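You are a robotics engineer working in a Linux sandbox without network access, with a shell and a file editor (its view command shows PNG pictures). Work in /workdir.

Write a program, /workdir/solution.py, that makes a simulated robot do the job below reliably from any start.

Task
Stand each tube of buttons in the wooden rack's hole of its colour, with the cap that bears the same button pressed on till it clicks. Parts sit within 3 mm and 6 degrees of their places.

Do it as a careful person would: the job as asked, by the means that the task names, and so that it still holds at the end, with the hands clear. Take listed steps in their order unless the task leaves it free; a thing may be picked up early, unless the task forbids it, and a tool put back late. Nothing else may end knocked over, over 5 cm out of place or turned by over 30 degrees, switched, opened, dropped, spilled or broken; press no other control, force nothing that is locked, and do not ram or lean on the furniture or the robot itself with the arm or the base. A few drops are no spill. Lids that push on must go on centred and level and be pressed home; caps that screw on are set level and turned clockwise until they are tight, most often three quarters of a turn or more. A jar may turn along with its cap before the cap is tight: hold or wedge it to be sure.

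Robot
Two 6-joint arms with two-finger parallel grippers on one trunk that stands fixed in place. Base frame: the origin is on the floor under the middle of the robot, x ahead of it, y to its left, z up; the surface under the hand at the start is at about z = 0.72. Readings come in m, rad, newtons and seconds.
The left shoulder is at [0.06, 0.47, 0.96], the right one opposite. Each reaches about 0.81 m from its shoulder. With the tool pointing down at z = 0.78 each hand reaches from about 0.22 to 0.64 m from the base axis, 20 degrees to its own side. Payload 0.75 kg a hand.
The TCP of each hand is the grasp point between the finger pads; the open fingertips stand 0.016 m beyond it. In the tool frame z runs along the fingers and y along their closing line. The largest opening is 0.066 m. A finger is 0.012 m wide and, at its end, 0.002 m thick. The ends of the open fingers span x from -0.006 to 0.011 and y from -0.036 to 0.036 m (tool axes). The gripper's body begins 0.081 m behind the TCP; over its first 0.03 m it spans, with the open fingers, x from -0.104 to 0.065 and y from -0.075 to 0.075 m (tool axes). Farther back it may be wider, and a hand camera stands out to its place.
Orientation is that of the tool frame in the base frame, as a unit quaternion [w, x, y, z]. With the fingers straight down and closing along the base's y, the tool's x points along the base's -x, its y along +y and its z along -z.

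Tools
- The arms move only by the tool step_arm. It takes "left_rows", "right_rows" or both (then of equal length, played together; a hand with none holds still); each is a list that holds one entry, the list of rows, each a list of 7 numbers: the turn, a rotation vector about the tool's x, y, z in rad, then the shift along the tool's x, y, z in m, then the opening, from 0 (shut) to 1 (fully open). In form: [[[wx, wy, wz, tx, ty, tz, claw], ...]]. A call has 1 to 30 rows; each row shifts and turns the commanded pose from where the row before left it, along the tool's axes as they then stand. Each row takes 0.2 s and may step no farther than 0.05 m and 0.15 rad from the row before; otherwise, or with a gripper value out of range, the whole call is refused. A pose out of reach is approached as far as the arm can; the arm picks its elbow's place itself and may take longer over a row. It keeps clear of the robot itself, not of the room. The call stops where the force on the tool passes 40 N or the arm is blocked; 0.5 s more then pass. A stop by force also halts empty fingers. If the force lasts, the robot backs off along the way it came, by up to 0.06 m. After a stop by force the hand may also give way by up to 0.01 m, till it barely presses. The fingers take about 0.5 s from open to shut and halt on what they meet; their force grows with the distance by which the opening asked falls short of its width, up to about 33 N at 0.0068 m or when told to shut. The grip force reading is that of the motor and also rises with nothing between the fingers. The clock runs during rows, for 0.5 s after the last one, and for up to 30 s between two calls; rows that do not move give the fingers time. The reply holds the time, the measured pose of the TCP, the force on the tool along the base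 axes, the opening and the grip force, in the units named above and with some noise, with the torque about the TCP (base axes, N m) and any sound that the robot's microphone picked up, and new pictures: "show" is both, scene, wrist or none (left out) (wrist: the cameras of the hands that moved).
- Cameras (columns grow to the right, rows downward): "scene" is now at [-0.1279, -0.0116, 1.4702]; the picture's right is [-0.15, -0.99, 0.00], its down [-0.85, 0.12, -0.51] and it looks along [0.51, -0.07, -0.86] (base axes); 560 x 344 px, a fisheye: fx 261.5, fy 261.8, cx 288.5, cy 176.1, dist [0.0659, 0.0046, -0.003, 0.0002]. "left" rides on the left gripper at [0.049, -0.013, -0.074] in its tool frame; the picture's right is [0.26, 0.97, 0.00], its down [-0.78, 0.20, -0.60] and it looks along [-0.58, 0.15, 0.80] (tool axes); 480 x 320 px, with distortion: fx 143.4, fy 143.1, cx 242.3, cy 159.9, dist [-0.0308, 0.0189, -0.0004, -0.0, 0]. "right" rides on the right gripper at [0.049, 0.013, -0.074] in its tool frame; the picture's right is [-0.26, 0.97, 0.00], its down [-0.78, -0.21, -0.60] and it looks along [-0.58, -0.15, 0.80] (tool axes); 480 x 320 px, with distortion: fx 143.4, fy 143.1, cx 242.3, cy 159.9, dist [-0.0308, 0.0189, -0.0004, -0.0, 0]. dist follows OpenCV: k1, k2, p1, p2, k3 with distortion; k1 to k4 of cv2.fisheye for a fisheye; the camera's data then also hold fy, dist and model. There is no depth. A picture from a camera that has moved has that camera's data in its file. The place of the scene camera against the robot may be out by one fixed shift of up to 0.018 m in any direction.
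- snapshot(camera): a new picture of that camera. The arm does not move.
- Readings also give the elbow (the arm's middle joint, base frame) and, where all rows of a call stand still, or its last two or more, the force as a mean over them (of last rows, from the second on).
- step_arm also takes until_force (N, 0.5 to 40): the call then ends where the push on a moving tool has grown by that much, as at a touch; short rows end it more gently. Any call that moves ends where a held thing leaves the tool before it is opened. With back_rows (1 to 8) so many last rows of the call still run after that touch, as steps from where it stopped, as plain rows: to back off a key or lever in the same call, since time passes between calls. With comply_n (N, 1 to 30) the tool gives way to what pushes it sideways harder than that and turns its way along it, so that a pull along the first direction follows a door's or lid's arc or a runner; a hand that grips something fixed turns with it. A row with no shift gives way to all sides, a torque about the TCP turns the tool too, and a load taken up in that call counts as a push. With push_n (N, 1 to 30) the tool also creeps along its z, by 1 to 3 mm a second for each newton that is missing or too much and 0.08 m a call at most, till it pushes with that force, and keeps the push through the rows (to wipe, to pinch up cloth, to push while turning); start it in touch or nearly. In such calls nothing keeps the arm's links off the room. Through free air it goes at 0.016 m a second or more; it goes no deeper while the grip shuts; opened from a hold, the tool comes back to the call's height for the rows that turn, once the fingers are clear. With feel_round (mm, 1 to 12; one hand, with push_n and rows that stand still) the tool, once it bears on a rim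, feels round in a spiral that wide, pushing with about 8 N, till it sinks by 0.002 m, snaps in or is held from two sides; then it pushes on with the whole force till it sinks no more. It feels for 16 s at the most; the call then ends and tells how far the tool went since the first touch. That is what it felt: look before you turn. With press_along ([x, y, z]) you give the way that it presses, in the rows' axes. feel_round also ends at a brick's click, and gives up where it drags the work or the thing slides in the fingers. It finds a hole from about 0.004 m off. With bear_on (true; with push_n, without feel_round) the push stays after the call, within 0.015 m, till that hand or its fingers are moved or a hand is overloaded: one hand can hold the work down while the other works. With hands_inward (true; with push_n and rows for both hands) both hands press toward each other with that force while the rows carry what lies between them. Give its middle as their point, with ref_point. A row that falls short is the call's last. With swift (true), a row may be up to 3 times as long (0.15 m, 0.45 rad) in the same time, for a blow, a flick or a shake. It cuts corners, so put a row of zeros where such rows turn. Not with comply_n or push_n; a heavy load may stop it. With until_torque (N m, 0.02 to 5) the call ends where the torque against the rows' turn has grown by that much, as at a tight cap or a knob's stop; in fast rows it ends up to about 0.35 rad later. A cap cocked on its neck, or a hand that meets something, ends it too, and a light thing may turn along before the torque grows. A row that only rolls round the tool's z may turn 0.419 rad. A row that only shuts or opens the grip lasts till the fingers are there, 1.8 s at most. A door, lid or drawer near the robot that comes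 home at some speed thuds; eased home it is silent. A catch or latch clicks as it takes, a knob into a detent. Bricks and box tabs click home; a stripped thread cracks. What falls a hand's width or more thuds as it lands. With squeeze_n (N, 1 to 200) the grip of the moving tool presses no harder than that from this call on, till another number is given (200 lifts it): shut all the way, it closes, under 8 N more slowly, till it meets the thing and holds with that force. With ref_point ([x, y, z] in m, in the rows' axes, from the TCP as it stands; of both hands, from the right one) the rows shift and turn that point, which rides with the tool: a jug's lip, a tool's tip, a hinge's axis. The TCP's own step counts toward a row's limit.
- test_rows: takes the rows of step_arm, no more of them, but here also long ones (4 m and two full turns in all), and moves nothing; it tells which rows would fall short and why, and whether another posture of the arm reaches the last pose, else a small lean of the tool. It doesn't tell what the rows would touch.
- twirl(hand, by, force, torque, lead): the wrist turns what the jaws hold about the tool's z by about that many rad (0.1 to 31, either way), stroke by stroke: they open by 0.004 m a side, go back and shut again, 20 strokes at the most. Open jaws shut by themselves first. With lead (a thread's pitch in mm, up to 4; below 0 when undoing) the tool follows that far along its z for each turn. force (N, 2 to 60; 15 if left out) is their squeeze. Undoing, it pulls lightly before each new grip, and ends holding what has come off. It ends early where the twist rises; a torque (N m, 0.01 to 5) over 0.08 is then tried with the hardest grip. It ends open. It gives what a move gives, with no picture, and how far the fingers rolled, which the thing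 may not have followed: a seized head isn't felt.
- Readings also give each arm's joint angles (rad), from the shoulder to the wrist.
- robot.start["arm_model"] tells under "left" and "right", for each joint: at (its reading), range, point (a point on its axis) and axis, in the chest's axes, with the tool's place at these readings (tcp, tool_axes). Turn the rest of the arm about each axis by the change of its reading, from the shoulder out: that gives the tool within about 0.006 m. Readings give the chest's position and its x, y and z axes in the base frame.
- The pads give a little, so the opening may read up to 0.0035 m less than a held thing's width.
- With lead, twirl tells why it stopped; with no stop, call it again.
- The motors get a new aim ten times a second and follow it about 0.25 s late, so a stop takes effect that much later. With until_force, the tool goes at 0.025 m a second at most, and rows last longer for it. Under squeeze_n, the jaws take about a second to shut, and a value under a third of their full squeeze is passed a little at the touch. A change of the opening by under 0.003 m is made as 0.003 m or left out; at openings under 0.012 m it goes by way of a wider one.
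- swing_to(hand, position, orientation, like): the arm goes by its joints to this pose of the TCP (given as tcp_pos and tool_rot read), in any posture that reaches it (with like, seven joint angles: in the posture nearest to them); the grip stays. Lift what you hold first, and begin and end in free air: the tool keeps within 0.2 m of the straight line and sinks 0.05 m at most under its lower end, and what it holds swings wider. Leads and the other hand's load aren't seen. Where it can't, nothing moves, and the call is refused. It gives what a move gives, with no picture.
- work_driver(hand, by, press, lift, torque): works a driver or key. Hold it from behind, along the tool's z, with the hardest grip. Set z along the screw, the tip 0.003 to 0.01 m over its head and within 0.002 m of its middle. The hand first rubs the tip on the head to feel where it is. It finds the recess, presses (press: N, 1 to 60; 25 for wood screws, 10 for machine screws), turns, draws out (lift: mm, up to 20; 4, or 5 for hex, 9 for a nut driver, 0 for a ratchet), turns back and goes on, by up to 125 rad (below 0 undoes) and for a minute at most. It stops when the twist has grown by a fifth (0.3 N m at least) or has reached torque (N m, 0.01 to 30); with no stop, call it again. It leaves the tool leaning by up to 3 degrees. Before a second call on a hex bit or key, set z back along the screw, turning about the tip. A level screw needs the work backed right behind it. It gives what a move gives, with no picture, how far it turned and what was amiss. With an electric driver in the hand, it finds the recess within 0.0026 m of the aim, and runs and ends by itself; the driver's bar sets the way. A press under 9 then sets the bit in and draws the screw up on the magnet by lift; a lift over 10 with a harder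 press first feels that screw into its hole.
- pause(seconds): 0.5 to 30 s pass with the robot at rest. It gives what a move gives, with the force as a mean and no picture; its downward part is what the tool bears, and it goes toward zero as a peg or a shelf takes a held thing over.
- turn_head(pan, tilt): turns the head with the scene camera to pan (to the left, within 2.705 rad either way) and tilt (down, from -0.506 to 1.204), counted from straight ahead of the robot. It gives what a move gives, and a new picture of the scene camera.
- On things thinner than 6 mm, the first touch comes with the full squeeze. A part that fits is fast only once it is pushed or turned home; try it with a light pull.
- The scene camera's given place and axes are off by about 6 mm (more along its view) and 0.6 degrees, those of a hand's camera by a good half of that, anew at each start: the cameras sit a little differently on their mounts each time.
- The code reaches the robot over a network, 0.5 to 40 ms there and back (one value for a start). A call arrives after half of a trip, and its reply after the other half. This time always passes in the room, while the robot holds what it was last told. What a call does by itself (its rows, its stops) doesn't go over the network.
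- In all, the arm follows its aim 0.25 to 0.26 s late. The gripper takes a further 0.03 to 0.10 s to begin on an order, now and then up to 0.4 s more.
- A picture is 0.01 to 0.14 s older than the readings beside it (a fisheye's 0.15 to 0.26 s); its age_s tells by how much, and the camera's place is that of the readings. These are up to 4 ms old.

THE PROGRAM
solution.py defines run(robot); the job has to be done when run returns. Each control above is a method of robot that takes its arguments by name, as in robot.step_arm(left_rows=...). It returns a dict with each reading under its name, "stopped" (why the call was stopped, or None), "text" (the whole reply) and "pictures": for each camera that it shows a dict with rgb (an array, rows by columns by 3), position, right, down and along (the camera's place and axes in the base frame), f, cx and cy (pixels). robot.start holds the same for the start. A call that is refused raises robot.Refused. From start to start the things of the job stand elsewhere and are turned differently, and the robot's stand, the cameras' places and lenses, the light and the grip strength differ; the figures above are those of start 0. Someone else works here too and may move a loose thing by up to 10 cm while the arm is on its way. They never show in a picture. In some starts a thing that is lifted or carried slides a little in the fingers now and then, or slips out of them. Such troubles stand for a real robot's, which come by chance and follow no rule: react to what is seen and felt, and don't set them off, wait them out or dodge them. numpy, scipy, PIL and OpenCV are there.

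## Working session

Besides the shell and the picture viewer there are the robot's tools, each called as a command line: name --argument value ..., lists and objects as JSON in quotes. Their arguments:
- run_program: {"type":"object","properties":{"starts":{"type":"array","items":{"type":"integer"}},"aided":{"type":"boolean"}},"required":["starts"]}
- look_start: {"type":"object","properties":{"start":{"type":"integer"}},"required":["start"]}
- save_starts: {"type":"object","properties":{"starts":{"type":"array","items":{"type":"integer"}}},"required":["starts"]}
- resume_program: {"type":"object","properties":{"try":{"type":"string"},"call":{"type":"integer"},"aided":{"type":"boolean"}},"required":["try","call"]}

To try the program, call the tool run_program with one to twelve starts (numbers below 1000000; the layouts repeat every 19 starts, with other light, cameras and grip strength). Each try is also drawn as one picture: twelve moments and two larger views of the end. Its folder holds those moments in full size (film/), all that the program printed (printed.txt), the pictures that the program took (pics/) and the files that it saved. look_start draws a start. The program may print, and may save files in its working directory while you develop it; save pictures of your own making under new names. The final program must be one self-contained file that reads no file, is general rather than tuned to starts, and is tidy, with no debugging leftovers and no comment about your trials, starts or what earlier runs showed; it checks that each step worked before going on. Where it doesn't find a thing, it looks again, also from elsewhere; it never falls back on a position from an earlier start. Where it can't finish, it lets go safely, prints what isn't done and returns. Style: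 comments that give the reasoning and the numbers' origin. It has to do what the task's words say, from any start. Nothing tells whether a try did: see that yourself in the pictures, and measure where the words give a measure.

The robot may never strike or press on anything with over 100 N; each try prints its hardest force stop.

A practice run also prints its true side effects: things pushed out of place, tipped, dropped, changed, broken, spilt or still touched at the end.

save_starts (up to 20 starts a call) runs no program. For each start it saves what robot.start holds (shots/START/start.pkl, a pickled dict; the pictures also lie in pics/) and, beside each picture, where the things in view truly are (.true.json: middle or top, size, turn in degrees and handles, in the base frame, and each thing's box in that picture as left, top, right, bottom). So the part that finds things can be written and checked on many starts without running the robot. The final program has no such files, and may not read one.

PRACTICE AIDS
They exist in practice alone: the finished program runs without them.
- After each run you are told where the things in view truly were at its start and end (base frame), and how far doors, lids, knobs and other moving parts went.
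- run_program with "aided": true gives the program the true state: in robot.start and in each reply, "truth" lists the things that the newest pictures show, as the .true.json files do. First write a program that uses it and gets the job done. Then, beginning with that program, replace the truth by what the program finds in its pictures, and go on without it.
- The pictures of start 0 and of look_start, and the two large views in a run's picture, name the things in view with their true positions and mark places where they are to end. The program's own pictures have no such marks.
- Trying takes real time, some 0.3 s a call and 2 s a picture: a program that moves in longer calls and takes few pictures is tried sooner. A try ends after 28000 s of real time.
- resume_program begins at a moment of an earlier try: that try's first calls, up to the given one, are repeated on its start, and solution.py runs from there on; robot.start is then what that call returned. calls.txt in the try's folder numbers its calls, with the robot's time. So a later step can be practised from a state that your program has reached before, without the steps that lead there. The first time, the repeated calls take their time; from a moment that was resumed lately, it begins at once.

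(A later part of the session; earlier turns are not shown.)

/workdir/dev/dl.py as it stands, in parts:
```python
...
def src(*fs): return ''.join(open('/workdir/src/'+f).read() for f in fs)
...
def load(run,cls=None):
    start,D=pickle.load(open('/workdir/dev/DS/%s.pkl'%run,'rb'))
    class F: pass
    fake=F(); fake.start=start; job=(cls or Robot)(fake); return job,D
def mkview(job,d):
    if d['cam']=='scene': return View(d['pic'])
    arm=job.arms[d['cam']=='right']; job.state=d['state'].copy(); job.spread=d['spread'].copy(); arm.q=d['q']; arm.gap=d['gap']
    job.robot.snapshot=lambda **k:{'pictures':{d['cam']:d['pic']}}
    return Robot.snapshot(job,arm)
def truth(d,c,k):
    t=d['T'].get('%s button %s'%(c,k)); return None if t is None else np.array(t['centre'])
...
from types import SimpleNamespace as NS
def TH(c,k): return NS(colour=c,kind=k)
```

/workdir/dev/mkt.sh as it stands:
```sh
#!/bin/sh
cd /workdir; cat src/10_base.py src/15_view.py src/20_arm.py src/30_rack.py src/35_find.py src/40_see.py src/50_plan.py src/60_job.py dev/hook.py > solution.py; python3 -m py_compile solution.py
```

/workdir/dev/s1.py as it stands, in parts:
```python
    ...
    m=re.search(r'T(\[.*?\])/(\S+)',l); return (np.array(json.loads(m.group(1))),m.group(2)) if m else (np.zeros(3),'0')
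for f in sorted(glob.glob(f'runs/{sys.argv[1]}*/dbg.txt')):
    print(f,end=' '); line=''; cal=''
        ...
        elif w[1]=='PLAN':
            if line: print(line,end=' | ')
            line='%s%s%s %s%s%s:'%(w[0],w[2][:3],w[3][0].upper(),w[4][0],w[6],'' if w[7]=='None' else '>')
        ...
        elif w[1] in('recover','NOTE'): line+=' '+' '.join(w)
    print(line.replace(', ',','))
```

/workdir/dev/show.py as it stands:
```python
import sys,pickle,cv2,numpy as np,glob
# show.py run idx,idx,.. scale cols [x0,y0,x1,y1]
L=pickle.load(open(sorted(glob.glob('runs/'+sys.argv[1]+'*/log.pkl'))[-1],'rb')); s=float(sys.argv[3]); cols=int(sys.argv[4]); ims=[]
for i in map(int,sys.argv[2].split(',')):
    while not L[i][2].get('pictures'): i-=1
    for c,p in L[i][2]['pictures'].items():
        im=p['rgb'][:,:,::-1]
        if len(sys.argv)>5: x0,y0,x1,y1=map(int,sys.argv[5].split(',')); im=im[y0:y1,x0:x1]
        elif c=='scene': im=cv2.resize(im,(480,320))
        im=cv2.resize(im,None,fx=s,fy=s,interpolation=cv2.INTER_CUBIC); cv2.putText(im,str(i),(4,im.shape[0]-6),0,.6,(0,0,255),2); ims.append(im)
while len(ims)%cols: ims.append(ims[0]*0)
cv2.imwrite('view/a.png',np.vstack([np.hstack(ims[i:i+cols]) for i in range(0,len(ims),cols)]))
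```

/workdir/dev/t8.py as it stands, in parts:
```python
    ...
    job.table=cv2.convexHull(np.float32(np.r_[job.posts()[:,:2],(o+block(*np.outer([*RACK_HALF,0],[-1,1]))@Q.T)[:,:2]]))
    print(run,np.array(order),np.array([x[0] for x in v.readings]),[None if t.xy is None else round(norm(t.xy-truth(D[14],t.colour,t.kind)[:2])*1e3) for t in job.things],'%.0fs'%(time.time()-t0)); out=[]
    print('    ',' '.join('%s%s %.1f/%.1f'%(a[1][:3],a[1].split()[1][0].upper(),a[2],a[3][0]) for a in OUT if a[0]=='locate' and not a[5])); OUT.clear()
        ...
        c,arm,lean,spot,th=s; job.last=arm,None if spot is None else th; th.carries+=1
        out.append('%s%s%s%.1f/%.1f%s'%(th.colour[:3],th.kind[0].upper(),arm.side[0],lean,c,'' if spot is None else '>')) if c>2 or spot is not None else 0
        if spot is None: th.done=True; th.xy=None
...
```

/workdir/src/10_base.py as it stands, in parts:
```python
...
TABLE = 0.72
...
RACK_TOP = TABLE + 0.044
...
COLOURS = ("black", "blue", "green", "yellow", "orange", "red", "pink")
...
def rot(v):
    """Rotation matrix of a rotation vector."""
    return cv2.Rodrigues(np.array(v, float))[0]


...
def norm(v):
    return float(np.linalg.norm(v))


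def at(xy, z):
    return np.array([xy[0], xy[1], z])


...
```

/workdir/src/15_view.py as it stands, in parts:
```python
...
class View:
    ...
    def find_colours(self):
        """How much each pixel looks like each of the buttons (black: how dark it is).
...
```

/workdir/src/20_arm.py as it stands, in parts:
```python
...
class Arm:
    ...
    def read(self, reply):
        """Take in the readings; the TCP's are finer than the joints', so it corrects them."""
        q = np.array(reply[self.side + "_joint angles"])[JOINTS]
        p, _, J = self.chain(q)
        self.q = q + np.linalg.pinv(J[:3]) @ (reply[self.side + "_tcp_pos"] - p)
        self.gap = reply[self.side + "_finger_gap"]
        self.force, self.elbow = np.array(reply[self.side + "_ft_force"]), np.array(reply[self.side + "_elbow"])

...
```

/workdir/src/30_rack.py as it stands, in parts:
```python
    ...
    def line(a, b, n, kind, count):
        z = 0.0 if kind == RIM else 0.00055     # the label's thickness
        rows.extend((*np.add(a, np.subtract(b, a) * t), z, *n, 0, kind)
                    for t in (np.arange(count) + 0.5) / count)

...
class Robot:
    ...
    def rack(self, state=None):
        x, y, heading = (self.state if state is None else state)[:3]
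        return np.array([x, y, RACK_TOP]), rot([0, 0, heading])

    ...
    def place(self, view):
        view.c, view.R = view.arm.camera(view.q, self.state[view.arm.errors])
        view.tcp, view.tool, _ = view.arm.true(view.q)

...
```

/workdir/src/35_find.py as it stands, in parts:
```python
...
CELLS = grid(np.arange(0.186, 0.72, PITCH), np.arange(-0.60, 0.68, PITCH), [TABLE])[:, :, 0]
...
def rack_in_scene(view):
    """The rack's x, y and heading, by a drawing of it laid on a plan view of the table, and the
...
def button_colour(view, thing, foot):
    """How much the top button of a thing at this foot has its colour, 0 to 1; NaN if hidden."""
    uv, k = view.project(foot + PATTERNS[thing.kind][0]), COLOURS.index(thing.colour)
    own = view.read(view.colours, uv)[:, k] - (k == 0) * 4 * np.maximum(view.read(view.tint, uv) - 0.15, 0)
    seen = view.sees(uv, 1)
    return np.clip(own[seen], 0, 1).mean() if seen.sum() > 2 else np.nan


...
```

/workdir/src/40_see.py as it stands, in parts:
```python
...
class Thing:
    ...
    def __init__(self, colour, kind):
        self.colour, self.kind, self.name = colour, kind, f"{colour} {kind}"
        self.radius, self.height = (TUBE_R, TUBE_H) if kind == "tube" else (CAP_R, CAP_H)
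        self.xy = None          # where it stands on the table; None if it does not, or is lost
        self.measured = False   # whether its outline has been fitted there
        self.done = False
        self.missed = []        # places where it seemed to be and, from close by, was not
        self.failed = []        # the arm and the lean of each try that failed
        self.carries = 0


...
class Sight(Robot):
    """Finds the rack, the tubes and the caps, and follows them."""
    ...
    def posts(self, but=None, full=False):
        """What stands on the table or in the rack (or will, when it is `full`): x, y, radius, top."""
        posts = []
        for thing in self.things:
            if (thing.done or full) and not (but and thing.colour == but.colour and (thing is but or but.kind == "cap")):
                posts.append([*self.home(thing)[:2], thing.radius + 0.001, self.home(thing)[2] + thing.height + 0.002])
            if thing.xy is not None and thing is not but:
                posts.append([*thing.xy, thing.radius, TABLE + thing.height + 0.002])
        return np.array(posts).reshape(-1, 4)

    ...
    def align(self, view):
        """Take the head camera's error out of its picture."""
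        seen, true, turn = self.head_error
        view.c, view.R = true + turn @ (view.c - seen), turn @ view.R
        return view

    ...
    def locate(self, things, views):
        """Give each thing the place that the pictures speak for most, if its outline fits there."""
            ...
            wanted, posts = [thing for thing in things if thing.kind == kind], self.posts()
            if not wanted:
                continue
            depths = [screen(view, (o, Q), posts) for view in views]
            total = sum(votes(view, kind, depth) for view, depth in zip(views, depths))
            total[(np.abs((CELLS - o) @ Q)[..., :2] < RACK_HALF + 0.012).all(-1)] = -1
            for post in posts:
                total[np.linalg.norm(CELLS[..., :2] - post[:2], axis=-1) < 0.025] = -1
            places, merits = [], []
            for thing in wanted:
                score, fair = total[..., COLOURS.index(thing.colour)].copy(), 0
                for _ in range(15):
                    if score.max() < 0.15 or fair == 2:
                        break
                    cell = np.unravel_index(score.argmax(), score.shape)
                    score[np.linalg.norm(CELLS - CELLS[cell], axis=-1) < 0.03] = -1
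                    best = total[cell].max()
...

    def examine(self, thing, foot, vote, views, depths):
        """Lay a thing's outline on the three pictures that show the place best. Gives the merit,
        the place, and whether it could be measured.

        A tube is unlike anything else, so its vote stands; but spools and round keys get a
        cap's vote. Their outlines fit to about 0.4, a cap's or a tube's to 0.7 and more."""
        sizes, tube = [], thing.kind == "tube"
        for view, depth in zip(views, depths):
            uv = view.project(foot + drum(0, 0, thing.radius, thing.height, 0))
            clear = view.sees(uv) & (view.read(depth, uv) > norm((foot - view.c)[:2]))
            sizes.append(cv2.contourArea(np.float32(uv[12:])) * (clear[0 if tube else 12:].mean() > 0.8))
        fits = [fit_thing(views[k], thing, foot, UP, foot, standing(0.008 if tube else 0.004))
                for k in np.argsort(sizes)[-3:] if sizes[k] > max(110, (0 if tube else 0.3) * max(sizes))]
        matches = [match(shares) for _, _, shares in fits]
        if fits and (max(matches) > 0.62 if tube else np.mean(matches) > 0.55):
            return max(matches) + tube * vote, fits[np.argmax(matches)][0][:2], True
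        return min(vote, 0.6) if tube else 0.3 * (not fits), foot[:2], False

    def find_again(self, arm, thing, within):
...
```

```bash
cd /workdir; export OMP_NUM_THREADS=1 OPENBLAS_NUM_THREADS=1; cat > dev/t9.py <<'EOF'
exec(open('dev/dl.py').read()); exec(src('35_find.py','40_see.py','50_plan.py','60_job.py'))
OUT=[]
def dbg(*a): OUT.append(a)
def TRUTH(*a): return ''
ex=Sight.examine
def ex2(self,thing,foot,vote,views,depths):
    r=ex(self,thing,foot,vote,views,depths); near=min(COLOURS,key=lambda c:norm(truth(D[14],c,'tube')[:2]-r[1]))
    print('  ',thing.name,foot[:2],'vote %.1f merit %.1f'%(vote,r[0]),r[2],'near',near,round(norm(truth(D[14],near,'tube')[:2]-r[1])*1e3)) if thing.colour in cs else 0; return r
Sight.examine=ex2
for run,cs in (('012_start3',('black','green')),('013_start6',('blue',)),('011_start10',('red',))):
    job,D=load(run,Job); vs=[mkview(job,d) for d in D[:15]]; v=vs[0]; v.find_colours(); r,order=rack_in_scene(v); job.order=order
    o,Q=job.rack(); job.head_error=at(r,RACK_TOP),o,Q@rot([0,0,-r[2]]); job.align(v); OUT.clear(); print(run); job.locate(job.things[:7],vs)
EOF
python3 dev/t9.py
```

```text
012_start3
   black tube [0.46 0.1 ] vote 4.0 merit 0.6 False near black 3
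   black tube [0.2 0.2] vote 0.5 merit 0.5 False near red 206
   black tube [0.47 0.07] vote 0.5 merit 0.5 False near black 27
   black tube [0.22 0.25] vote 0.4 merit 0.4 False near red 204
   black tube [0.39 0.15] vote 0.4 merit 0.4 False near red 24
   black tube [ 0.43 -0.4 ] vote 0.4 merit 0.4 False near green 405
   black tube [ 0.23 -0.23] vote 0.4 merit 0.4 False near green 322
   black tube [0.23 0.22] vote 0.3 merit 0.3 False near red 187
   black tube [ 0.28 -0.37] vote 0.3 merit 0.3 False near green 414
   black tube [0.39 0.05] vote 0.3 merit 0.3 False near blue 25
   black tube [0.21 0.02] vote 0.2 merit 0.2 False near blue 203
   black tube [0.59 0.64] vote 0.2 merit 0.2 False near yellow 354
   black tube [0.42 0.  ] vote 0.2 merit 1.0 True near green 1
   black tube [ 0.22 -0.2 ] vote 0.2 merit 0.2 False near green 309
   black tube [ 0.25 -0.35] vote 0.2 merit 0.2 False near green 409
   green tube [0.44 0.  ] vote 2.0 merit 2.8 True near green 2
013_start6
   blue tube [0.33 0.41] vote 1.7 merit 2.6 True near blue 1
   blue tube [ 0.45 -0.35] vote 0.4 merit 0.4 False near orange 494
   blue tube [ 0.55 -0.42] vote 0.3 merit 0.3 False near orange 599
   blue tube [ 0.25 -0.09] vote 0.2 merit 0.2 False near orange 193
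   blue tube [ 0.4  -0.31] vote 0.2 merit 0.2 False near orange 441
   blue tube [ 0.48 -0.37] vote 0.2 merit 0.2 False near orange 517
011_start10
   red tube [0.42 0.19] vote 1.9 merit 2.7 True near red 1
   red tube [ 0.47 -0.  ] vote 1.2 merit 2.2 True near pink 1
```

```bash
cd /workdir; export OMP_NUM_THREADS=1 OPENBLAS_NUM_THREADS=1; python3 - <<'EOF'
s=open('src/40_see.py').read()
a=s.index("            places, merits = [], []"); b=s.index("    def examine(")
s=s[:a]+'''            found = [place for thing in wanted for place in self.candidates(thing, total, views, depths)]
            places, merits = [], np.zeros((len(found), len(wanted)))
            for measured, xy, merit in sorted(found, key=lambda place: not place[0]):
                i = next((i for i, place in enumerate(places) if norm(xy - place[1]) < 0.022), len(places))
                places += [(measured, xy)] * (i == len(places))
                merits[i] = np.maximum(merits[i], [
                    merit[thing.index] / (1 + sum(norm(xy - miss) < 0.02 for miss in thing.missed))
                    for thing in wanted])
            # Red lies near pink and orange in hue, but each colour is there only once.
            for i, k in zip(*linear_sum_assignment(-merits)):
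                if merits[i, k] > 0.2:
                    dbg('locate', wanted[k].name, merits[i, k], np.sort(merits[:, k])[-2:], places[i][1], places[i][0], TRUTH(self, wanted[k], at(places[i][1], TABLE)))
                    wanted[k].measured, wanted[k].xy = places[i]

    def candidates(self, thing, total, views, depths):
        """The peaks of a thing's votes: whether measured, the place, and each colour's merit there."""
        score, fair = total[..., thing.index].copy(), 0
        for _ in range(15):
            if score.max() < 0.15 or fair == 2:
                return
            cell = np.unravel_index(score.argmax(), score.shape)
            score[np.linalg.norm(CELLS - CELLS[cell], axis=-1) < 0.03] = -1
            shares = np.maximum(total[cell], 0) / total[cell].max()
            if shares[thing.index] > 0.4:
                merit, xy, measured = self.examine(thing, CELLS[cell], total[cell].max(), views, depths)
                fair += measured
                yield measured, xy, merit * shares ** 2

'''+s[b:]
s=s.replace('''        if fits and (max(matches) > 0.62 if tube else np.mean(matches) > 0.55):
            return max(matches) + tube * vote, fits[np.argmax(matches)][0][:2], True
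        return min(vote, 0.6) if tube else 0.3 * (not fits), foot[:2], False
''','''        merit = min(vote, 1.5) / 2      # one good picture votes about 0.7
        if fits and (max(matches) > 0.62 if tube else np.mean(matches) > 0.55):
            return merit + 0.25 if tube else max(matches), fits[np.argmax(matches)][0][:2], True
        return merit if tube else 0.3 * (not fits), foot[:2], False
''')
s=s.replace('''        self.colour, self.kind, self.name = colour, kind, f"{colour} {kind}"
''','''        self.index, self.kind, self.name = COLOURS.index(colour), kind, f"{colour} {kind}"
''')
s=s.replace("COLOURS.index(thing.colour)","thing.index").replace("thing.colour == but.colour","thing.index == but.index")
open('src/40_see.py','w').write(s)
s=open('src/35_find.py').read().replace("COLOURS.index(thing.colour)","thing.index"); open('src/35_find.py','w').write(s)
s=open('src/60_job.py').read().replace("thing.colour","thing.index"); open('src/60_job.py','w').write(s)
s=open('dev/t8.py').read().replace("t.colour","COLOURS[t.index]").replace("th.colour","th.name").replace("print(run,np.array(order),np.array([x[0] for x in v.readings]),","print(run,").replace("'%.0fs'%(time.time()-t0)); out=[]","'%.0fs'%(time.time()-t0),end=''); out=[]"); open('dev/t8.py','w').write(s)
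s=open('dev/dl.py').read().replace("NS(colour=c,kind=k)","NS(index=COLOURS.index(c),kind=k)"); open('dev/dl.py','w').write(s)
EOF
grep -n "\.colour\b" src/*.py; (python3 dev/t8.py 0 q > /tmp/a0.txt 2>&1 &) ; python3 dev/t8.py 1 q > /tmp/a1.txt 2>&1; sleep 6; cat /tmp/a0.txt /tmp/a1.txt; sh dev/mkt.sh
```

```text
011_start0 [1, 1, 1, 1, 1, 1, 1, 0, 1, 1, 1, 1, 1, 1] 12s     greT 0.8/0.0
012_start1 [1, 1, 1, 1, 1, 1, 1, 2, 2, 1, 1, 2, 3, 1] 14s     
012_start17 [0, 0, 0, 0, 1, 0, 1, 1, 1, 0, 1, 1, 1, 0] 12s     pinT 0.7/0.0
012_start3 [3, 2, 1, 2, 3, 1, 2, 2, 2, 2, 1, 2, 3, 2] 15s     blaT 0.8/0.4 oraT 0.8/0.0
012_start5 [0, 1, 10, 4, 0, 1, 1, 1, 1, 2, 1, 1, 1, 1] 16s     greT 0.3/0.0 yelT 0.8/0.2
013_start0 [1, 1, 4, 1, 0, 2, 1, 1, 1, 1, 1, 1, 1, 1] 12s     greT 0.7/0.0
011_start10 [0, 1, 1, 1, 11, 2, 1, 1, 2, 0, 1, 1, 0, 0] 19s     oraT 0.5/0.0
012_start11 [9, 1, 1, 8, 1, 0, 9, 0, 1, 1, 0, 1, 0, 0] 14s     blaT 0.8/0.5 yelT 0.5/0.2 pinT 0.6/0.0
012_start2 [1, 0, 1, 0, 1, 0, 1, 1, 1, 1, 2, 1, 1, 1] 16s     
012_start4 [3, 2, 1, 1, 1, 1, 2, 1, 3, 2, 2, 1, 1, 1] 17s     blaT 0.8/0.5
012_start7 [3, 1, 1, 4, 1, 1, 1, 1, 0, 1, 1, 1, 0, 1] 18s     yelT 0.8/0.2
013_start6 [1, 1, 20, 2, 0, 0, 1, 2, 1, 1, None, 1, 2, 0] 11s     greT 0.6/0.0 yelT 0.6/0.2
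```

run_program --starts '[8,9,12,13,33,34,35,37]' --aided true

```text
start 8: the program crashed; ended at 330 s after 226 calls; force stops 0; side effects: none; picture: runs/014_start8/film.png
truly, at the start (base frame, m): tube rack middle [0.553, 0.063, 0.742], turned -91.0 degrees; black button tube middle [0.46, 0.008, 0.76], turned -115.0 degrees; blue button tube middle [0.455, 0.105, 0.76], turned 139.0 degrees; green button tube middle [0.47, 0.216, 0.76], turned -56.0 degrees; yellow button tube middle [0.41, 0.371, 0.76], turned 164.0 degrees; orange button tube middle [0.375, 0.265, 0.76], turned 166.0 degrees; red button tube middle [0.483, 0.301, 0.76], turned 92.0 degrees; pink button tube middle [0.384, 0.067, 0.76], turned -18.0 degrees; black button cap middle [0.42, -0.28, 0.728], turned -46.0 degrees; blue button cap middle [0.426, -0.344, 0.728], turned 0.0 degrees; green button cap middle [0.558, -0.215, 0.728], turned 162.0 degrees; yellow button cap middle [0.463, -0.086, 0.728], turned 71.0 degrees; orange button cap middle [0.533, -0.321, 0.728], turned -23.0 degrees; red button cap middle [0.464, -0.163, 0.728], turned -28.0 degrees; pink button cap middle [0.49, -0.253, 0.728], turned 165.0 degrees; thread spool middle [0.62, -0.21, 0.741], turned -90.0 degrees
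truly, at the end (base frame, m): tube rack middle [0.553, 0.062, 0.742], turned -91.0 degrees; black button tube middle [0.564, 0.218, 0.774], turned -107.0 degrees; blue button tube middle [0.564, 0.166, 0.774], turned 150.0 degrees; green button tube middle [0.563, 0.115, 0.774], turned -60.0 degrees; yellow button tube middle [0.562, 0.062, 0.774], turned -174.0 degrees; orange button tube middle [0.389, -0.035, 0.76], turned 157.0 degrees; red button tube middle [0.561, -0.041, 0.774], turned 145.0 degrees; pink button tube middle [0.56, -0.094, 0.774], turned -40.0 degrees; black button cap middle [0.42, -0.28, 0.728], turned -46.0 degrees; blue button cap middle [0.426, -0.344, 0.728], turned 0.0 degrees; green button cap middle [0.558, -0.215, 0.728], turned 162.0 degrees; yellow button cap middle [0.463, -0.086, 0.728], turned 71.0 degrees; orange button cap middle [0.533, -0.321, 0.728], turned -23.0 degrees; red button cap middle [0.464, -0.163, 0.728], turned -28.0 degrees; pink button cap middle [0.49, -0.253, 0.728], turned 165.0 degrees; thread spool middle [0.635, -0.27, 0.741], turned -90.0 degrees
truly, parts that move: scale tare button slides from 0 (shut) to 2 (open) mm: -0 at the start, -0 to -0 on the way, -0 at the end
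orange tube: the rack is not where it was
Traceback (most recent call last):
  File "solution.py", line 1558, in carry_out
    self.seat_tube(hold)
    ~~~~~~~~~~~~~~^^^^^^
  File "solution.py", line 1482, in seat_tube
    R, home = self.enter(hold, RACK_TOP), self.home(tube)
              ~~~~~~~~~~^^^^^^^^^^^^^^^^
  File "solution.py", line 1462, in enter
    raise RackLost("the rack is not where it was")
<run_path>.RackLost: the rack is not where it was

During handling of the above exception, another exception occurred:

Traceback (most recent call last):
  File "solution.py", line 1621, in run
    _run(_Rec(robot))
    ~~~~^^^^^^^^^^^^^
  File "solution.py", line 1582, in run
    job.work()
    ~~~~~~~~^^
  File "solution.py", line 1577, in work
    self.carry_out(*step[1:])
    ~~~~~~~~~~~~~~^^^^^^^^^^^
  File "solution.py", line 1567, in carry_out
    self.survey()
    ~~~~~~~~~~~^^
  File "solution.py", line 1085, in survey
    head, views = self.find_rack()
                  ~~~~~~~~~~~~~~^^
  File "solution.py", line 1059, in find_rack
    raise Trouble("the rack is not in sight")
<run_path>.Trouble: the rack is not in sight

start 9: the program crashed; ended at 395 s after 295 calls; force stops 0; side effects: none; picture: runs/014_start9/film.png
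truly, at the start (base frame, m): tube rack middle [0.445, 0.12, 0.742], turned -90.0 degrees; black button tube middle [0.357, 0.097, 0.76], turned 3.0 degrees; blue button tube middle [0.301, 0.455, 0.76], turned 23.0 degrees; green button tube middle [0.461, 0.359, 0.76], turned 110.0 degrees; yellow button tube middle [0.256, 0.251, 0.76], turned -116.0 degrees; orange button tube middle [0.528, 0.173, 0.76], turned -154.0 degrees; red button tube middle [0.364, 0.269, 0.76], turned 96.0 degrees; pink button tube middle [0.49, 0.551, 0.76], turned -138.0 degrees; black button cap middle [0.299, -0.17, 0.728], turned -101.0 degrees; blue button cap middle [0.345, -0.016, 0.728], turned 49.0 degrees; green button cap middle [0.461, -0.135, 0.728], turned -46.0 degrees; yellow button cap middle [0.304, 0.338, 0.728], turned -66.0 degrees; orange button cap middle [0.351, -0.255, 0.728], turned 31.0 degrees; red button cap middle [0.276, -0.256, 0.728], turned -39.0 degrees; pink button cap middle [0.318, 0.193, 0.728], turned 69.0 degrees; sorting tub lid middle [0.585, 0.325, 0.723], turned -6.0 degrees
truly, at the end (base frame, m): tube rack middle [0.445, 0.12, 0.742], turned -90.0 degrees; black button tube middle [0.454, 0.276, 0.774], turned 28.0 degrees; blue button tube middle [0.455, 0.224, 0.774], turned -36.0 degrees; green button tube middle [0.456, 0.172, 0.774], turned 103.0 degrees; yellow button tube middle [0.455, 0.12, 0.774], turned -124.0 degrees; orange button tube middle [0.456, 0.069, 0.774], turned -167.0 degrees; red button tube middle [0.456, 0.016, 0.774], turned 110.0 degrees; pink button tube middle [0.456, -0.036, 0.774], turned -156.0 degrees; black button cap middle [0.299, -0.17, 0.728], turned -101.0 degrees; blue button cap middle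 [0.455, 0.224, 0.812], turned 47.0 degrees; green button cap middle [0.461, -0.135, 0.728], turned -46.0 degrees; yellow button cap middle [0.304, 0.338, 0.728], turned -66.0 degrees; orange button cap middle [0.351, -0.255, 0.728], turned 31.0 degrees; red button cap middle [0.276, -0.256, 0.728], turned -39.0 degrees; pink button cap middle [0.329, -0.078, 0.728], turned 82.0 degrees; sorting tub middle [0.585, 0.47, 0.74], turned -6.0 degrees
truly, parts that move: scale tare button slides from 0 (shut) to 2 (open) mm: -0 at the start, -0 to -0 on the way, -0 at the end
pink cap: the rack is not where it was
Traceback (most recent call last):
  File "solution.py", line 1560, in carry_out
    self.seat_cap(hold)
    ~~~~~~~~~~~~~^^^^^^
  File "solution.py", line 1520, in seat_cap
    R = self.enter(hold, MOUTH)
  File "solution.py", line 1462, in enter
    raise RackLost("the rack is not where it was")
<run_path>.RackLost: the rack is not where it was

During handling of the above exception, another exception occurred:

Traceback (most recent call last):
  File "solution.py", line 1621, in run
    _run(_Rec(robot))
    ~~~~^^^^^^^^^^^^^
  File "solution.py", line 1582, in run
    job.work()
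    ~~~~~~~~^^
  File "solution.py", line 1577, in work
    self.carry_out(*step[1:])
    ~~~~~~~~~~~~~~^^^^^^^^^^^
  File "solution.py", line 1567, in carry_out
    self.survey()
    ~~~~~~~~~~~^^
  File "solution.py", line 1085, in survey
    head, views = self.find_rack()
                  ~~~~~~~~~~~~~~^^
  File "solution.py", line 1059, in find_rack
    raise Trouble("the rack is not in sight")
<run_path>.Trouble: the rack is not in sight

start 12: the program ran to its end; ended at 650 s after 509 calls; force stops 0; side effects: none; picture: runs/014_start12/film.png
truly, at the start (base frame, m): tube rack middle [0.495, -0.08, 0.742], turned -90.0 degrees; black button tube middle [0.418, -0.068, 0.76], turned -72.0 degrees; blue button tube middle [0.519, 0.238, 0.76], turned -157.0 degrees; green button tube middle [0.461, 0.208, 0.76], turned 170.0 degrees; yellow button tube middle [0.354, 0.2, 0.76], turned 137.0 degrees; orange button tube middle [0.336, 0.11, 0.76], turned -30.0 degrees; red button tube middle [0.361, -0.003, 0.76], turned -109.0 degrees; pink button tube middle [0.572, -0.044, 0.76], turned -160.0 degrees; black button cap middle [0.32, -0.433, 0.728], turned 165.0 degrees; blue button cap middle [0.587, -0.457, 0.728], turned 156.0 degrees; green button cap middle [0.445, -0.471, 0.728], turned 13.0 degrees; yellow button cap middle [0.429, -0.327, 0.728], turned -78.0 degrees; orange button cap middle [0.383, -0.232, 0.728], turned 130.0 degrees; red button cap middle [0.37, -0.355, 0.728], turned -89.0 degrees; pink button cap middle [0.501, -0.321, 0.728], turned 58.0 degrees; thread spool middle [0.57, -0.31, 0.741], turned -90.0 degrees
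truly, at the end (base frame, m): tube rack middle [0.495, -0.08, 0.742], turned -90.0 degrees; black button tube middle [0.504, 0.076, 0.774], turned -103.0 degrees; blue button tube middle [0.505, 0.024, 0.774], turned -129.0 degrees; green button tube middle [0.505, -0.028, 0.774], turned -158.0 degrees; yellow button tube middle [0.505, -0.08, 0.774], turned -155.0 degrees; orange button tube middle [0.506, -0.132, 0.774], turned -148.0 degrees; red button tube middle [0.504, -0.184, 0.774], turned -105.0 degrees; pink button tube middle [0.505, -0.235, 0.774], turned 142.0 degrees; black button cap middle [0.504, 0.076, 0.812], turned -128.0 degrees; blue button cap middle [0.505, 0.024, 0.812], turned 173.0 degrees; green button cap middle [0.505, -0.028, 0.812], turned 149.0 degrees; yellow button cap middle [0.505, -0.08, 0.812], turned 33.0 degrees; orange button cap middle [0.506, -0.132, 0.812], turned -154.0 degrees; red button cap middle [0.504, -0.184, 0.812], turned 58.0 degrees; pink button cap middle [0.505, -0.235, 0.812], turned 52.0 degrees; thread spool middle [0.585, -0.37, 0.741], turned -90.0 degrees
truly, parts that move: scale tare button slides from 0 (shut) to 2 (open) mm: -0 at the start, -0 to -0 on the way, -0 at the end
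red cap: the red cap is not where it was
not done: []

start 13: the program ran to its end; ended at 714 s after 520 calls; force stops 0; side effects: none; picture: runs/014_start13/film.png
truly, at the start (base frame, m): tube rack middle [0.515, -0.001, 0.742], turned -89.0 degrees; black button tube middle [0.337, 0.104, 0.76], turned 85.0 degrees; blue button tube middle [0.468, 0.314, 0.76], turned -156.0 degrees; green button tube middle [0.407, -0.008, 0.76], turned -146.0 degrees; yellow button tube middle [0.347, -0.035, 0.76], turned -7.0 degrees; orange button tube middle [0.413, 0.159, 0.76], turned 153.0 degrees; red button tube middle [0.383, 0.233, 0.76], turned -39.0 degrees; pink button tube middle [0.4, 0.084, 0.76], turned 18.0 degrees; black button cap middle [0.408, -0.076, 0.728], turned -51.0 degrees; blue button cap middle [0.325, -0.132, 0.728], turned -134.0 degrees; green button cap middle [0.503, -0.26, 0.728], turned 15.0 degrees; yellow button cap middle [0.384, -0.325, 0.728], turned 114.0 degrees; orange button cap middle [0.398, -0.416, 0.728], turned -40.0 degrees; red button cap middle [0.426, -0.205, 0.728], turned 92.0 degrees; pink button cap middle [0.407, -0.26, 0.728], turned 4.0 degrees; thread spool middle [0.57, -0.26, 0.741], turned -90.0 degrees
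truly, at the end (base frame, m): tube rack middle [0.515, -0.001, 0.742], turned -89.0 degrees; black button tube middle [0.522, 0.154, 0.774], turned 104.0 degrees; blue button tube middle [0.523, 0.102, 0.774], turned 98.0 degrees; green button tube middle [0.525, 0.051, 0.774], turned -101.0 degrees; yellow button tube middle [0.347, -0.037, 0.76], turned -3.0 degrees; orange button tube middle [0.526, -0.052, 0.774], turned 116.0 degrees; red button tube middle [0.527, -0.105, 0.774], turned -38.0 degrees; pink button tube middle [0.528, -0.157, 0.774], turned 40.0 degrees; black button cap middle [0.522, 0.154, 0.812], turned -58.0 degrees; blue button cap middle [0.523, 0.102, 0.812], turned -120.0 degrees; green button cap middle [0.525, 0.051, 0.812], turned -6.0 degrees; yellow button cap middle [0.384, -0.325, 0.728], turned 114.0 degrees; orange button cap middle [0.526, -0.052, 0.812], turned -52.0 degrees; red button cap middle [0.527, -0.105, 0.812], turned -176.0 degrees; pink button cap middle [0.528, -0.157, 0.812], turned -39.0 degrees; thread spool middle [0.585, -0.32, 0.741], turned -90.0 degrees
truly, parts that move: scale tare button slides from 0 (shut) to 2 (open) mm: -0 at the start, -0 to -0 on the way, -0 at the end
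yellow tube: the yellow tube is not where it was
yellow tube: the yellow tube is not where it was
yellow tube: the yellow tube is not where it was
yellow tube: the yellow tube is not where it was
not done: ['yellow tube', 'yellow cap']

start 33: the program ran to its end; ended at 778 s after 620 calls; force stops 0; side effects: none; picture: runs/014_start33/film.png
truly, at the start (base frame, m): tube rack middle [0.558, 0.08, 0.742], turned -88.0 degrees; black button tube middle [0.481, 0.388, 0.76], turned -12.0 degrees; blue button tube middle [0.451, 0.32, 0.76], turned 156.0 degrees; green button tube middle [0.439, -0.115, 0.76], turned -158.0 degrees; yellow button tube middle [0.536, 0.35, 0.76], turned 40.0 degrees; orange button tube middle [0.421, 0.069, 0.76], turned -149.0 degrees; red button tube middle [0.378, 0.125, 0.76], turned -84.0 degrees; pink button tube middle [0.381, 0.283, 0.76], turned 122.0 degrees; black button cap middle [0.376, 0.003, 0.728], turned 179.0 degrees; blue button cap middle [0.446, -0.003, 0.728], turned -91.0 degrees; green button cap middle [0.448, -0.177, 0.728], turned 104.0 degrees; yellow button cap middle [0.447, -0.242, 0.728], turned -157.0 degrees; orange button cap middle [0.606, -0.333, 0.728], turned -35.0 degrees; red button cap middle [0.557, -0.189, 0.728], turned 3.0 degrees; pink button cap middle [0.376, -0.285, 0.728], turned -158.0 degrees; thread spool middle [0.62, -0.16, 0.741], turned -90.0 degrees
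truly, at the end (base frame, m): tube rack middle [0.558, 0.08, 0.742], turned -88.0 degrees; black button tube middle [0.563, 0.236, 0.774], turned 3.0 degrees; blue button tube middle [0.565, 0.184, 0.774], turned 56.0 degrees; green button tube middle [0.566, 0.132, 0.774], turned -180.0 degrees; yellow button tube middle [0.568, 0.08, 0.774], turned 62.0 degrees; orange button tube middle [0.57, 0.028, 0.774], turned -158.0 degrees; red button tube middle [0.571, -0.024, 0.774], turned -90.0 degrees; pink button tube middle [0.572, -0.075, 0.774], turned -24.0 degrees; black button cap middle [0.563, 0.236, 0.812], turned -164.0 degrees; blue button cap middle [0.565, 0.184, 0.812], turned -97.0 degrees; green button cap middle [0.566, 0.132, 0.812], turned 79.0 degrees; yellow button cap middle [0.568, 0.08, 0.812], turned 160.0 degrees; orange button cap middle [0.57, 0.028, 0.812], turned -48.0 degrees; red button cap middle [0.571, -0.024, 0.812], turned 0.0 degrees; pink button cap middle [0.572, -0.075, 0.812], turned 149.0 degrees
truly, parts that move: scale tare button slides from 0 (shut) to 2 (open) mm: -0 at the start, -0 to -0 on the way, -0 at the end
orange cap: the orange cap is not where it was
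not done: []

start 34: the program ran to its end; ended at 686 s after 559 calls; force stops 0; side effects: none; picture: runs/014_start34/film.png
truly, at the start (base frame, m): tube rack middle [0.503, -0.032, 0.742], turned -86.0 degrees; black button tube middle [0.33, 0.006, 0.76], turned 125.0 degrees; blue button tube middle [0.409, 0.274, 0.76], turned -74.0 degrees; green button tube middle [0.34, 0.354, 0.76], turned 74.0 degrees; yellow button tube middle [0.39, 0.169, 0.76], turned -163.0 degrees; orange button tube middle [0.382, -0.06, 0.76], turned 15.0 degrees; red button tube middle [0.307, 0.276, 0.76], turned -59.0 degrees; pink button tube middle [0.439, 0.21, 0.76], turned 180.0 degrees; black button cap middle [0.356, -0.296, 0.728], turned -71.0 degrees; blue button cap middle [0.398, -0.169, 0.728], turned 87.0 degrees; green button cap middle [0.493, -0.288, 0.728], turned -28.0 degrees; yellow button cap middle [0.401, 0.05, 0.728], turned 67.0 degrees; orange button cap middle [0.365, -0.388, 0.728], turned 150.0 degrees; red button cap middle [0.533, -0.38, 0.728], turned 77.0 degrees; pink button cap middle [0.33, -0.137, 0.728], turned -37.0 degrees; sorting tub lid middle [0.635, 0.175, 0.723], turned -6.0 degrees
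truly, at the end (base frame, m): tube rack middle [0.503, -0.032, 0.742], turned -86.0 degrees; black button tube middle [0.502, 0.124, 0.774], turned 149.0 degrees; blue button tube middle [0.505, 0.073, 0.774], turned -74.0 degrees; green button tube middle [0.509, 0.021, 0.774], turned -40.0 degrees; yellow button tube middle [0.514, -0.031, 0.774], turned 162.0 degrees; orange button tube middle [0.517, -0.083, 0.774], turned -29.0 degrees; red button tube middle [0.521, -0.134, 0.774], turned -60.0 degrees; pink button tube middle [0.525, -0.186, 0.774], turned 127.0 degrees; black button cap middle [0.502, 0.124, 0.812], turned -34.0 degrees; blue button cap middle [0.505, 0.073, 0.812], turned 57.0 degrees; green button cap middle [0.509, 0.021, 0.812], turned -34.0 degrees; yellow button cap middle [0.514, -0.031, 0.812], turned 69.0 degrees; orange button cap middle [0.517, -0.083, 0.812], turned 113.0 degrees; red button cap middle [0.521, -0.134, 0.812], turned 118.0 degrees; pink button cap middle [0.525, -0.186, 0.812], turned -25.0 degrees; thread spool middle [0.585, -0.32, 0.741], turned -90.0 degrees
truly, parts that move: scale tare button slides from 0 (shut) to 2 (open) mm: -0 at the start, -0 to -0 on the way, -0 at the end
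not done: []

start 35: the program ran to its end; ended at 564 s after 465 calls; force stops 0; side effects: none; picture: runs/014_start35/film.png
truly, at the start (base frame, m): tube rack middle [0.429, 0.044, 0.742], turned -88.0 degrees; black button tube middle [0.275, 0.062, 0.76], turned 97.0 degrees; blue button tube middle [0.297, 0.124, 0.76], turned 58.0 degrees; green button tube middle [0.348, -0.056, 0.76], turned 13.0 degrees; yellow button tube middle [0.284, 0.224, 0.76], turned -129.0 degrees; orange button tube middle [0.497, 0.302, 0.76], turned 86.0 degrees; red button tube middle [0.399, 0.41, 0.76], turned 124.0 degrees; pink button tube middle [0.414, 0.298, 0.76], turned -166.0 degrees; black button cap middle [0.288, -0.131, 0.728], turned -30.0 degrees; blue button cap middle [0.288, -0.015, 0.728], turned -165.0 degrees; green button cap middle [0.433, -0.27, 0.728], turned -67.0 degrees; yellow button cap middle [0.325, -0.265, 0.728], turned -161.0 degrees; orange button cap middle [0.45, -0.2, 0.728], turned 82.0 degrees; red button cap middle [0.407, -0.344, 0.728], turned -108.0 degrees; pink button cap middle [0.262, -0.215, 0.728], turned -86.0 degrees; thread spool middle [0.52, -0.21, 0.741], turned -90.0 degrees
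truly, at the end (base frame, m): tube rack middle [0.429, 0.044, 0.742], turned -88.0 degrees; black button tube middle [0.434, 0.2, 0.774], turned 123.0 degrees; blue button tube middle [0.436, 0.148, 0.774], turned 44.0 degrees; green button tube middle [0.438, 0.097, 0.774], turned 0.0 degrees; yellow button tube middle [0.439, 0.044, 0.774], turned -99.0 degrees; orange button tube middle [0.441, -0.007, 0.774], turned 99.0 degrees; red button tube middle [0.442, -0.06, 0.774], turned 107.0 degrees; pink button tube middle [0.443, -0.112, 0.774], turned 133.0 degrees; black button cap middle [0.434, 0.2, 0.812], turned -26.0 degrees; blue button cap middle [0.436, 0.148, 0.812], turned -140.0 degrees; green button cap middle [0.438, 0.097, 0.812], turned -83.0 degrees; yellow button cap middle [0.439, 0.044, 0.812], turned 154.0 degrees; orange button cap middle [0.441, -0.007, 0.812], turned 98.0 degrees; red button cap middle [0.442, -0.06, 0.812], turned -141.0 degrees; pink button cap middle [0.443, -0.112, 0.812], turned -20.0 degrees; thread spool middle [0.535, -0.27, 0.741], turned -90.0 degrees
truly, parts that move: scale tare button slides from 0 (shut) to 2 (open) mm: -0 at the start, -0 to -0 on the way, -0 at the end
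not done: []

start 37: the program ran to its end; ended at 681 s after 554 calls; force stops 0; side effects: none; picture: runs/014_start37/film.png
truly, at the start (base frame, m): tube rack middle [0.452, 0.044, 0.742], turned -91.0 degrees; black button tube middle [0.288, 0.232, 0.76], turned 121.0 degrees; blue button tube middle [0.394, 0.355, 0.76], turned -82.0 degrees; green button tube middle [0.447, 0.347, 0.76], turned -63.0 degrees; yellow button tube middle [0.375, 0.451, 0.76], turned 111.0 degrees; orange button tube middle [0.37, 0.287, 0.76], turned 169.0 degrees; red button tube middle [0.361, 0.008, 0.76], turned 77.0 degrees; pink button tube middle [0.437, 0.277, 0.76], turned -58.0 degrees; black button cap middle [0.515, -0.373, 0.728], turned 30.0 degrees; blue button cap middle [0.357, 0.082, 0.728], turned 65.0 degrees; green button cap middle [0.336, -0.283, 0.728], turned -14.0 degrees; yellow button cap middle [0.296, 0.148, 0.728], turned 18.0 degrees; orange button cap middle [0.448, -0.205, 0.728], turned 31.0 degrees; red button cap middle [0.41, -0.277, 0.728], turned -146.0 degrees; pink button cap middle [0.363, -0.209, 0.728], turned 50.0 degrees; thread spool middle [0.52, -0.21, 0.741], turned -90.0 degrees
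truly, at the end (base frame, m): tube rack middle [0.452, 0.044, 0.742], turned -91.0 degrees; black button tube middle [0.466, 0.2, 0.774], turned 102.0 degrees; blue button tube middle [0.464, 0.148, 0.774], turned -116.0 degrees; green button tube middle [0.463, 0.097, 0.774], turned -119.0 degrees; yellow button tube middle [0.462, 0.045, 0.774], turned 112.0 degrees; orange button tube middle [0.462, -0.008, 0.774], turned -150.0 degrees; red button tube middle [0.46, -0.059, 0.774], turned 64.0 degrees; pink button tube middle [0.458, -0.111, 0.774], turned -84.0 degrees; black button cap middle [0.466, 0.2, 0.812], turned 49.0 degrees; blue button cap middle [0.464, 0.148, 0.812], turned 64.0 degrees; green button cap middle [0.463, 0.097, 0.812], turned 6.0 degrees; yellow button cap middle [0.462, 0.045, 0.812], turned 86.0 degrees; orange button cap middle [0.462, -0.008, 0.812], turned 17.0 degrees; red button cap middle [0.46, -0.059, 0.812], turned -174.0 degrees; pink button cap middle [0.458, -0.111, 0.812], turned 66.0 degrees; sorting tub middle [0.585, 0.37, 0.74], turned -6.0 degrees
truly, parts that move: scale tare button slides from 0 (shut) to 2 (open) mm: -0 at the start, -0 to -0 on the way, -0 at the end
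not done: []
```

```bash
cd /workdir; sed -i "s/if not w\[0\].startswith('\['): line+='\\\\n'+l.rstrip(); continue/if not w[0].startswith('['):\n            if l[0]!=' ' and ':' in l and 'Trace' not in l and 'During' not in l: line+=' EXC '+l.rstrip()\n            continue/" dev/s1.py; python3 - <<'EOF'
s=open('/workdir/dev/s1.py').read()
s=s.replace("print(line,end=' | ')","show(line,' | ')").replace("print(line.replace(', ',','))","show(line,'\\n')")
s=s.replace("for f in sorted","def show(line,end):\n    line=line.replace(', ',',')\n    if V or not re.fullmatch(r'\\S+ \\S+:( h\\.*)?(p*S\\d+)?',line): print(line,end=end)\n    else: print('',end=end if end=='\\n' else '')\nfor f in sorted")
open('/workdir/dev/s1.py','w').write(s)
EOF
python3 dev/s1.py 014
```

```text
runs/014_start12/dbg.txt rrrrllll loc:oraT 0.75F 7 | [83]oraT r0.6: H[102]([0,0,0] 0.00 3.0/4.0 [1,-2,-3]/1) h..... | [180]yelT l0.8: a(0.34 0.99 e2.9) h.. | [231]greT r0.5: H[240]([-5,1,-2] 0.00 5.0/5.0 [0,0,-1]/1) h... | [314]redC r0: a(0 0 e58.8) !!the red cap is not where it was [319] recover 0.0508 0.051 T[-57.9,-17.3,-49.0]/0 | [450]blaC r-0.1>: a(0.73 0.33 e0.5) | 
runs/014_start13/dbg.txt rrrrllll | [146]yelT r0.6: a(0.43 0.15 e1.9) !!the yellow tube is not where it was [155] recover 0.044 0.044 T[0.6,-2.2,-69.2]/0 | [162]yelT r0.6: a(0.44 0.21 e1.9) !!the yellow tube is not where it was [170] recover 0.044 0.044 T[2.3,-1.8,-67.9]/0 | [175]yelT r0.8: a(0.47 0.91 e3.3) a(0.33 0.57 e3.3) a(0.27 0.88 e0.7) !!the yellow tube is not where it was [181] recover 0.044 0.044 T[-0.5,2.7,-68.9]/0 | [186]yelT r0.6: a(0.4 0.12 e1.6) !!the yellow tube is not where it was [192] recover 0.044 0.044 T[0.1,-1.4,-67.8]/0 | [232]oraT l0.8: a(0.35 0.89 e1.0) h... | [470]greC r0.7: a(0.43 0.98 e0.3) a(0.35 0.95 e3.5) h.......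 H[496]([0,0,-2] -0.17 2.4/2.3 [-1,0,0]/8) h.....ppppppS25
runs/014_start33/dbg.txt rrrrllll | [60]yelT l0.5: h.... H[87]([-2,1,4] -0.05 3.6/3.4 [-1,1,0]/1) | [222]pinT r0.6: a(0.41 0.50 e2.1) h..... | [316]bluC l0.4: H[330]([0,0,3] -0.07 3.4/3.8 [0,0,1]/2) h....ppppppS22 | [497]oraC r0.8: a(0 nan e3.8) !!the orange cap is not where it was [501] recover 0.0655 0.066 T[1.9,2.4,-159.1]/0 | [505]oraC r0.3>: a(0.33 0.99 e1.8) H[519]([0,0,0] 0.00 0.8/2.1 norack [0,1,-5]/1) H[522]([0,0,5] 0.00 2.9/2.9 norack [0,1,0]/2) | [560]redC r0.6: h.......ppppppp TOPpppppS27
runs/014_start34/dbg.txt rrrrllll loc:yelT 0.75F 3 loc:yelT 0.75F 4 | [60]bluT l0.3: H[73]([0,0,0] 0.00 4.6/4.6 norack [-4,0,0]/0) h... | [114]yelT l0.7: a(0.31 0.97 e1.3) h.... | [225]redT l0>: a(0.87 0.95 e3.2) H[238]([0,1,0] 0.00 4.5/4.4 norack [-4,-2,-1]/0) | 
runs/014_start35/dbg.txt rrrrllll | [105]oraT l0.4: a(0.86 0.98 e3.3) h... | [158]pinT l0.7: H[175]([0,0,0] 0.00 3.3/2.6 norack [4,0,-1]/0) h... | [188]redT l0.5: a(0.82 0.98 e3.8) a(0.85 0.97 e3.6) a(0.87 0.97 e3.5) H[205]([-2,0,4] 0.00 4.3/4.3 norack [2,3,0]/1) H[208]([2,0,-1] 0.00 4.2/5.3 [-1,1,0]/1) h.... | [247]blaC l0.5: h....... h......ppppppS26 | [294]redC r0.2: a(0.85 0.96 e3.8) a(0.87 0.89 e4.4) a(0.77 0.69 e4.9) H[310]([0,0,0] 0.00 2.9/3.0 norack [-4,0,0]/0) H[312]([0,0,0] 0.00 1.7/1.9 [-4,0,0]/1) h.....ppppppS28 | [430]greC r0.7: a(0.28 0.81 e2.4) a(0.62 0.27 e3.0) h..pppppS23
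runs/014_start37/dbg.txt rrrrllll loc:yelT 0.75F 2 | 
runs/014_start8/dbg.txt rrrrllll loc:oraT 0.75F 6 | [111]yelT l0.6: a(0.61 0.90 e3.4) h.. | [194]oraT l0.8: a(0.43 0.94 e1.6) !!the rack is not where it was [212] recover 0.0281 0 T[-1.8,-1.0,-68.7]/0 EXC <run_path>.RackLost: the rack is not where it was EXC <run_path>.Trouble: the rack is not in sight
runs/014_start9/dbg.txt rrrrllll loc:bluT 0.65F 5 | [264]pinC l0.5: !!the rack is not where it was [281] recover 0.0356 0 T[1.8,-1.6,-19.1]/0 EXC <run_path>.RackLost: the rack is not where it was EXC <run_path>.Trouble: the rack is not in sight
```

```bash
cd /workdir; grep -B6 TROUBLE runs/014_start8/dbg.txt runs/014_start9/dbg.txt -h | cut -c1-170; python3 dev/show.py 014_start8 212 1.3 1; cp view/a.png view/b.png; python3 dev/show.py 014_start9 281 1.3 1;cp view/a.png view/c.png; python3 dev/show.py 014_start13 155,181 1.3 2; python3 -c "
import cv2,numpy as np
cv2.imwrite('view/a.png',np.vstack([np.hstack([cv2.imread('view/b.png'),cv2.imread('view/c.png')]),cv2.imread('view/a.png')]))"
```

```text
[197] again orange tube [1.7, 0.3, 0.5] 0.432 0.9471 T[-1.1,-1.2,-0.5]/0
[199] again orange tube [-0.0163, -0.632, 0.0038] 0.5827 0.988 T[-1.0,-0.5,-0.0]/0
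[205] again orange tube [-0.2996, 0.1548, 0.7406] 0.4518 0.7391 T[-0.7,-0.6,-0.7]/0
[207] held orange tube [-0.281, -0.0945, 0.0851] 0 sup 2.921 2.973 False T[-0.9,-0.6,-0.9]/0
[209] held orange tube [-0.6242, -0.2927, 0.4486] 0 sup 2.714 3.059 True T[-0.5,-0.5,-1.3]/0
[212] held orange tube [0.766, 0.501, -0.1209] 0 sup 4.801 4.783 False T[-0.4,-1.2,-0.1]/0
[212] TROUBLE orange tube the rack is not where it was
--
[267] again pink cap [-0.2948, 0.0674, 0.0559] 0.9796 0.9609 T[0.2,-0.2,-0.1]/0
[269] again pink cap [-0.6147, -0.1321, 0.0101] 0.9388 0.9863 T[0.8,-0.0,-0.0]/0
[274] again pink cap [0.2173, -0.2964, -0.2432] 0.8591 0.9721 T[0.6,0.3,0.2]/0
[276] held pink cap [-0.4446, 0.2358, 0.083] 0 sup 3.673 3.798 False T[0.1,0.4,0.2]/0
[278] held pink cap [-0.1074, 0.0581, 0.1315] 0 sup 2.615 2.973 True T[0.1,1.5,0.4]/0
[281] held pink cap [0.1274, 0.145, 0.0284] 0 sup 3.221 3.721 False T[0.3,0.4,0.3]/0
[281] TROUBLE pink cap the rack is not where it was
```

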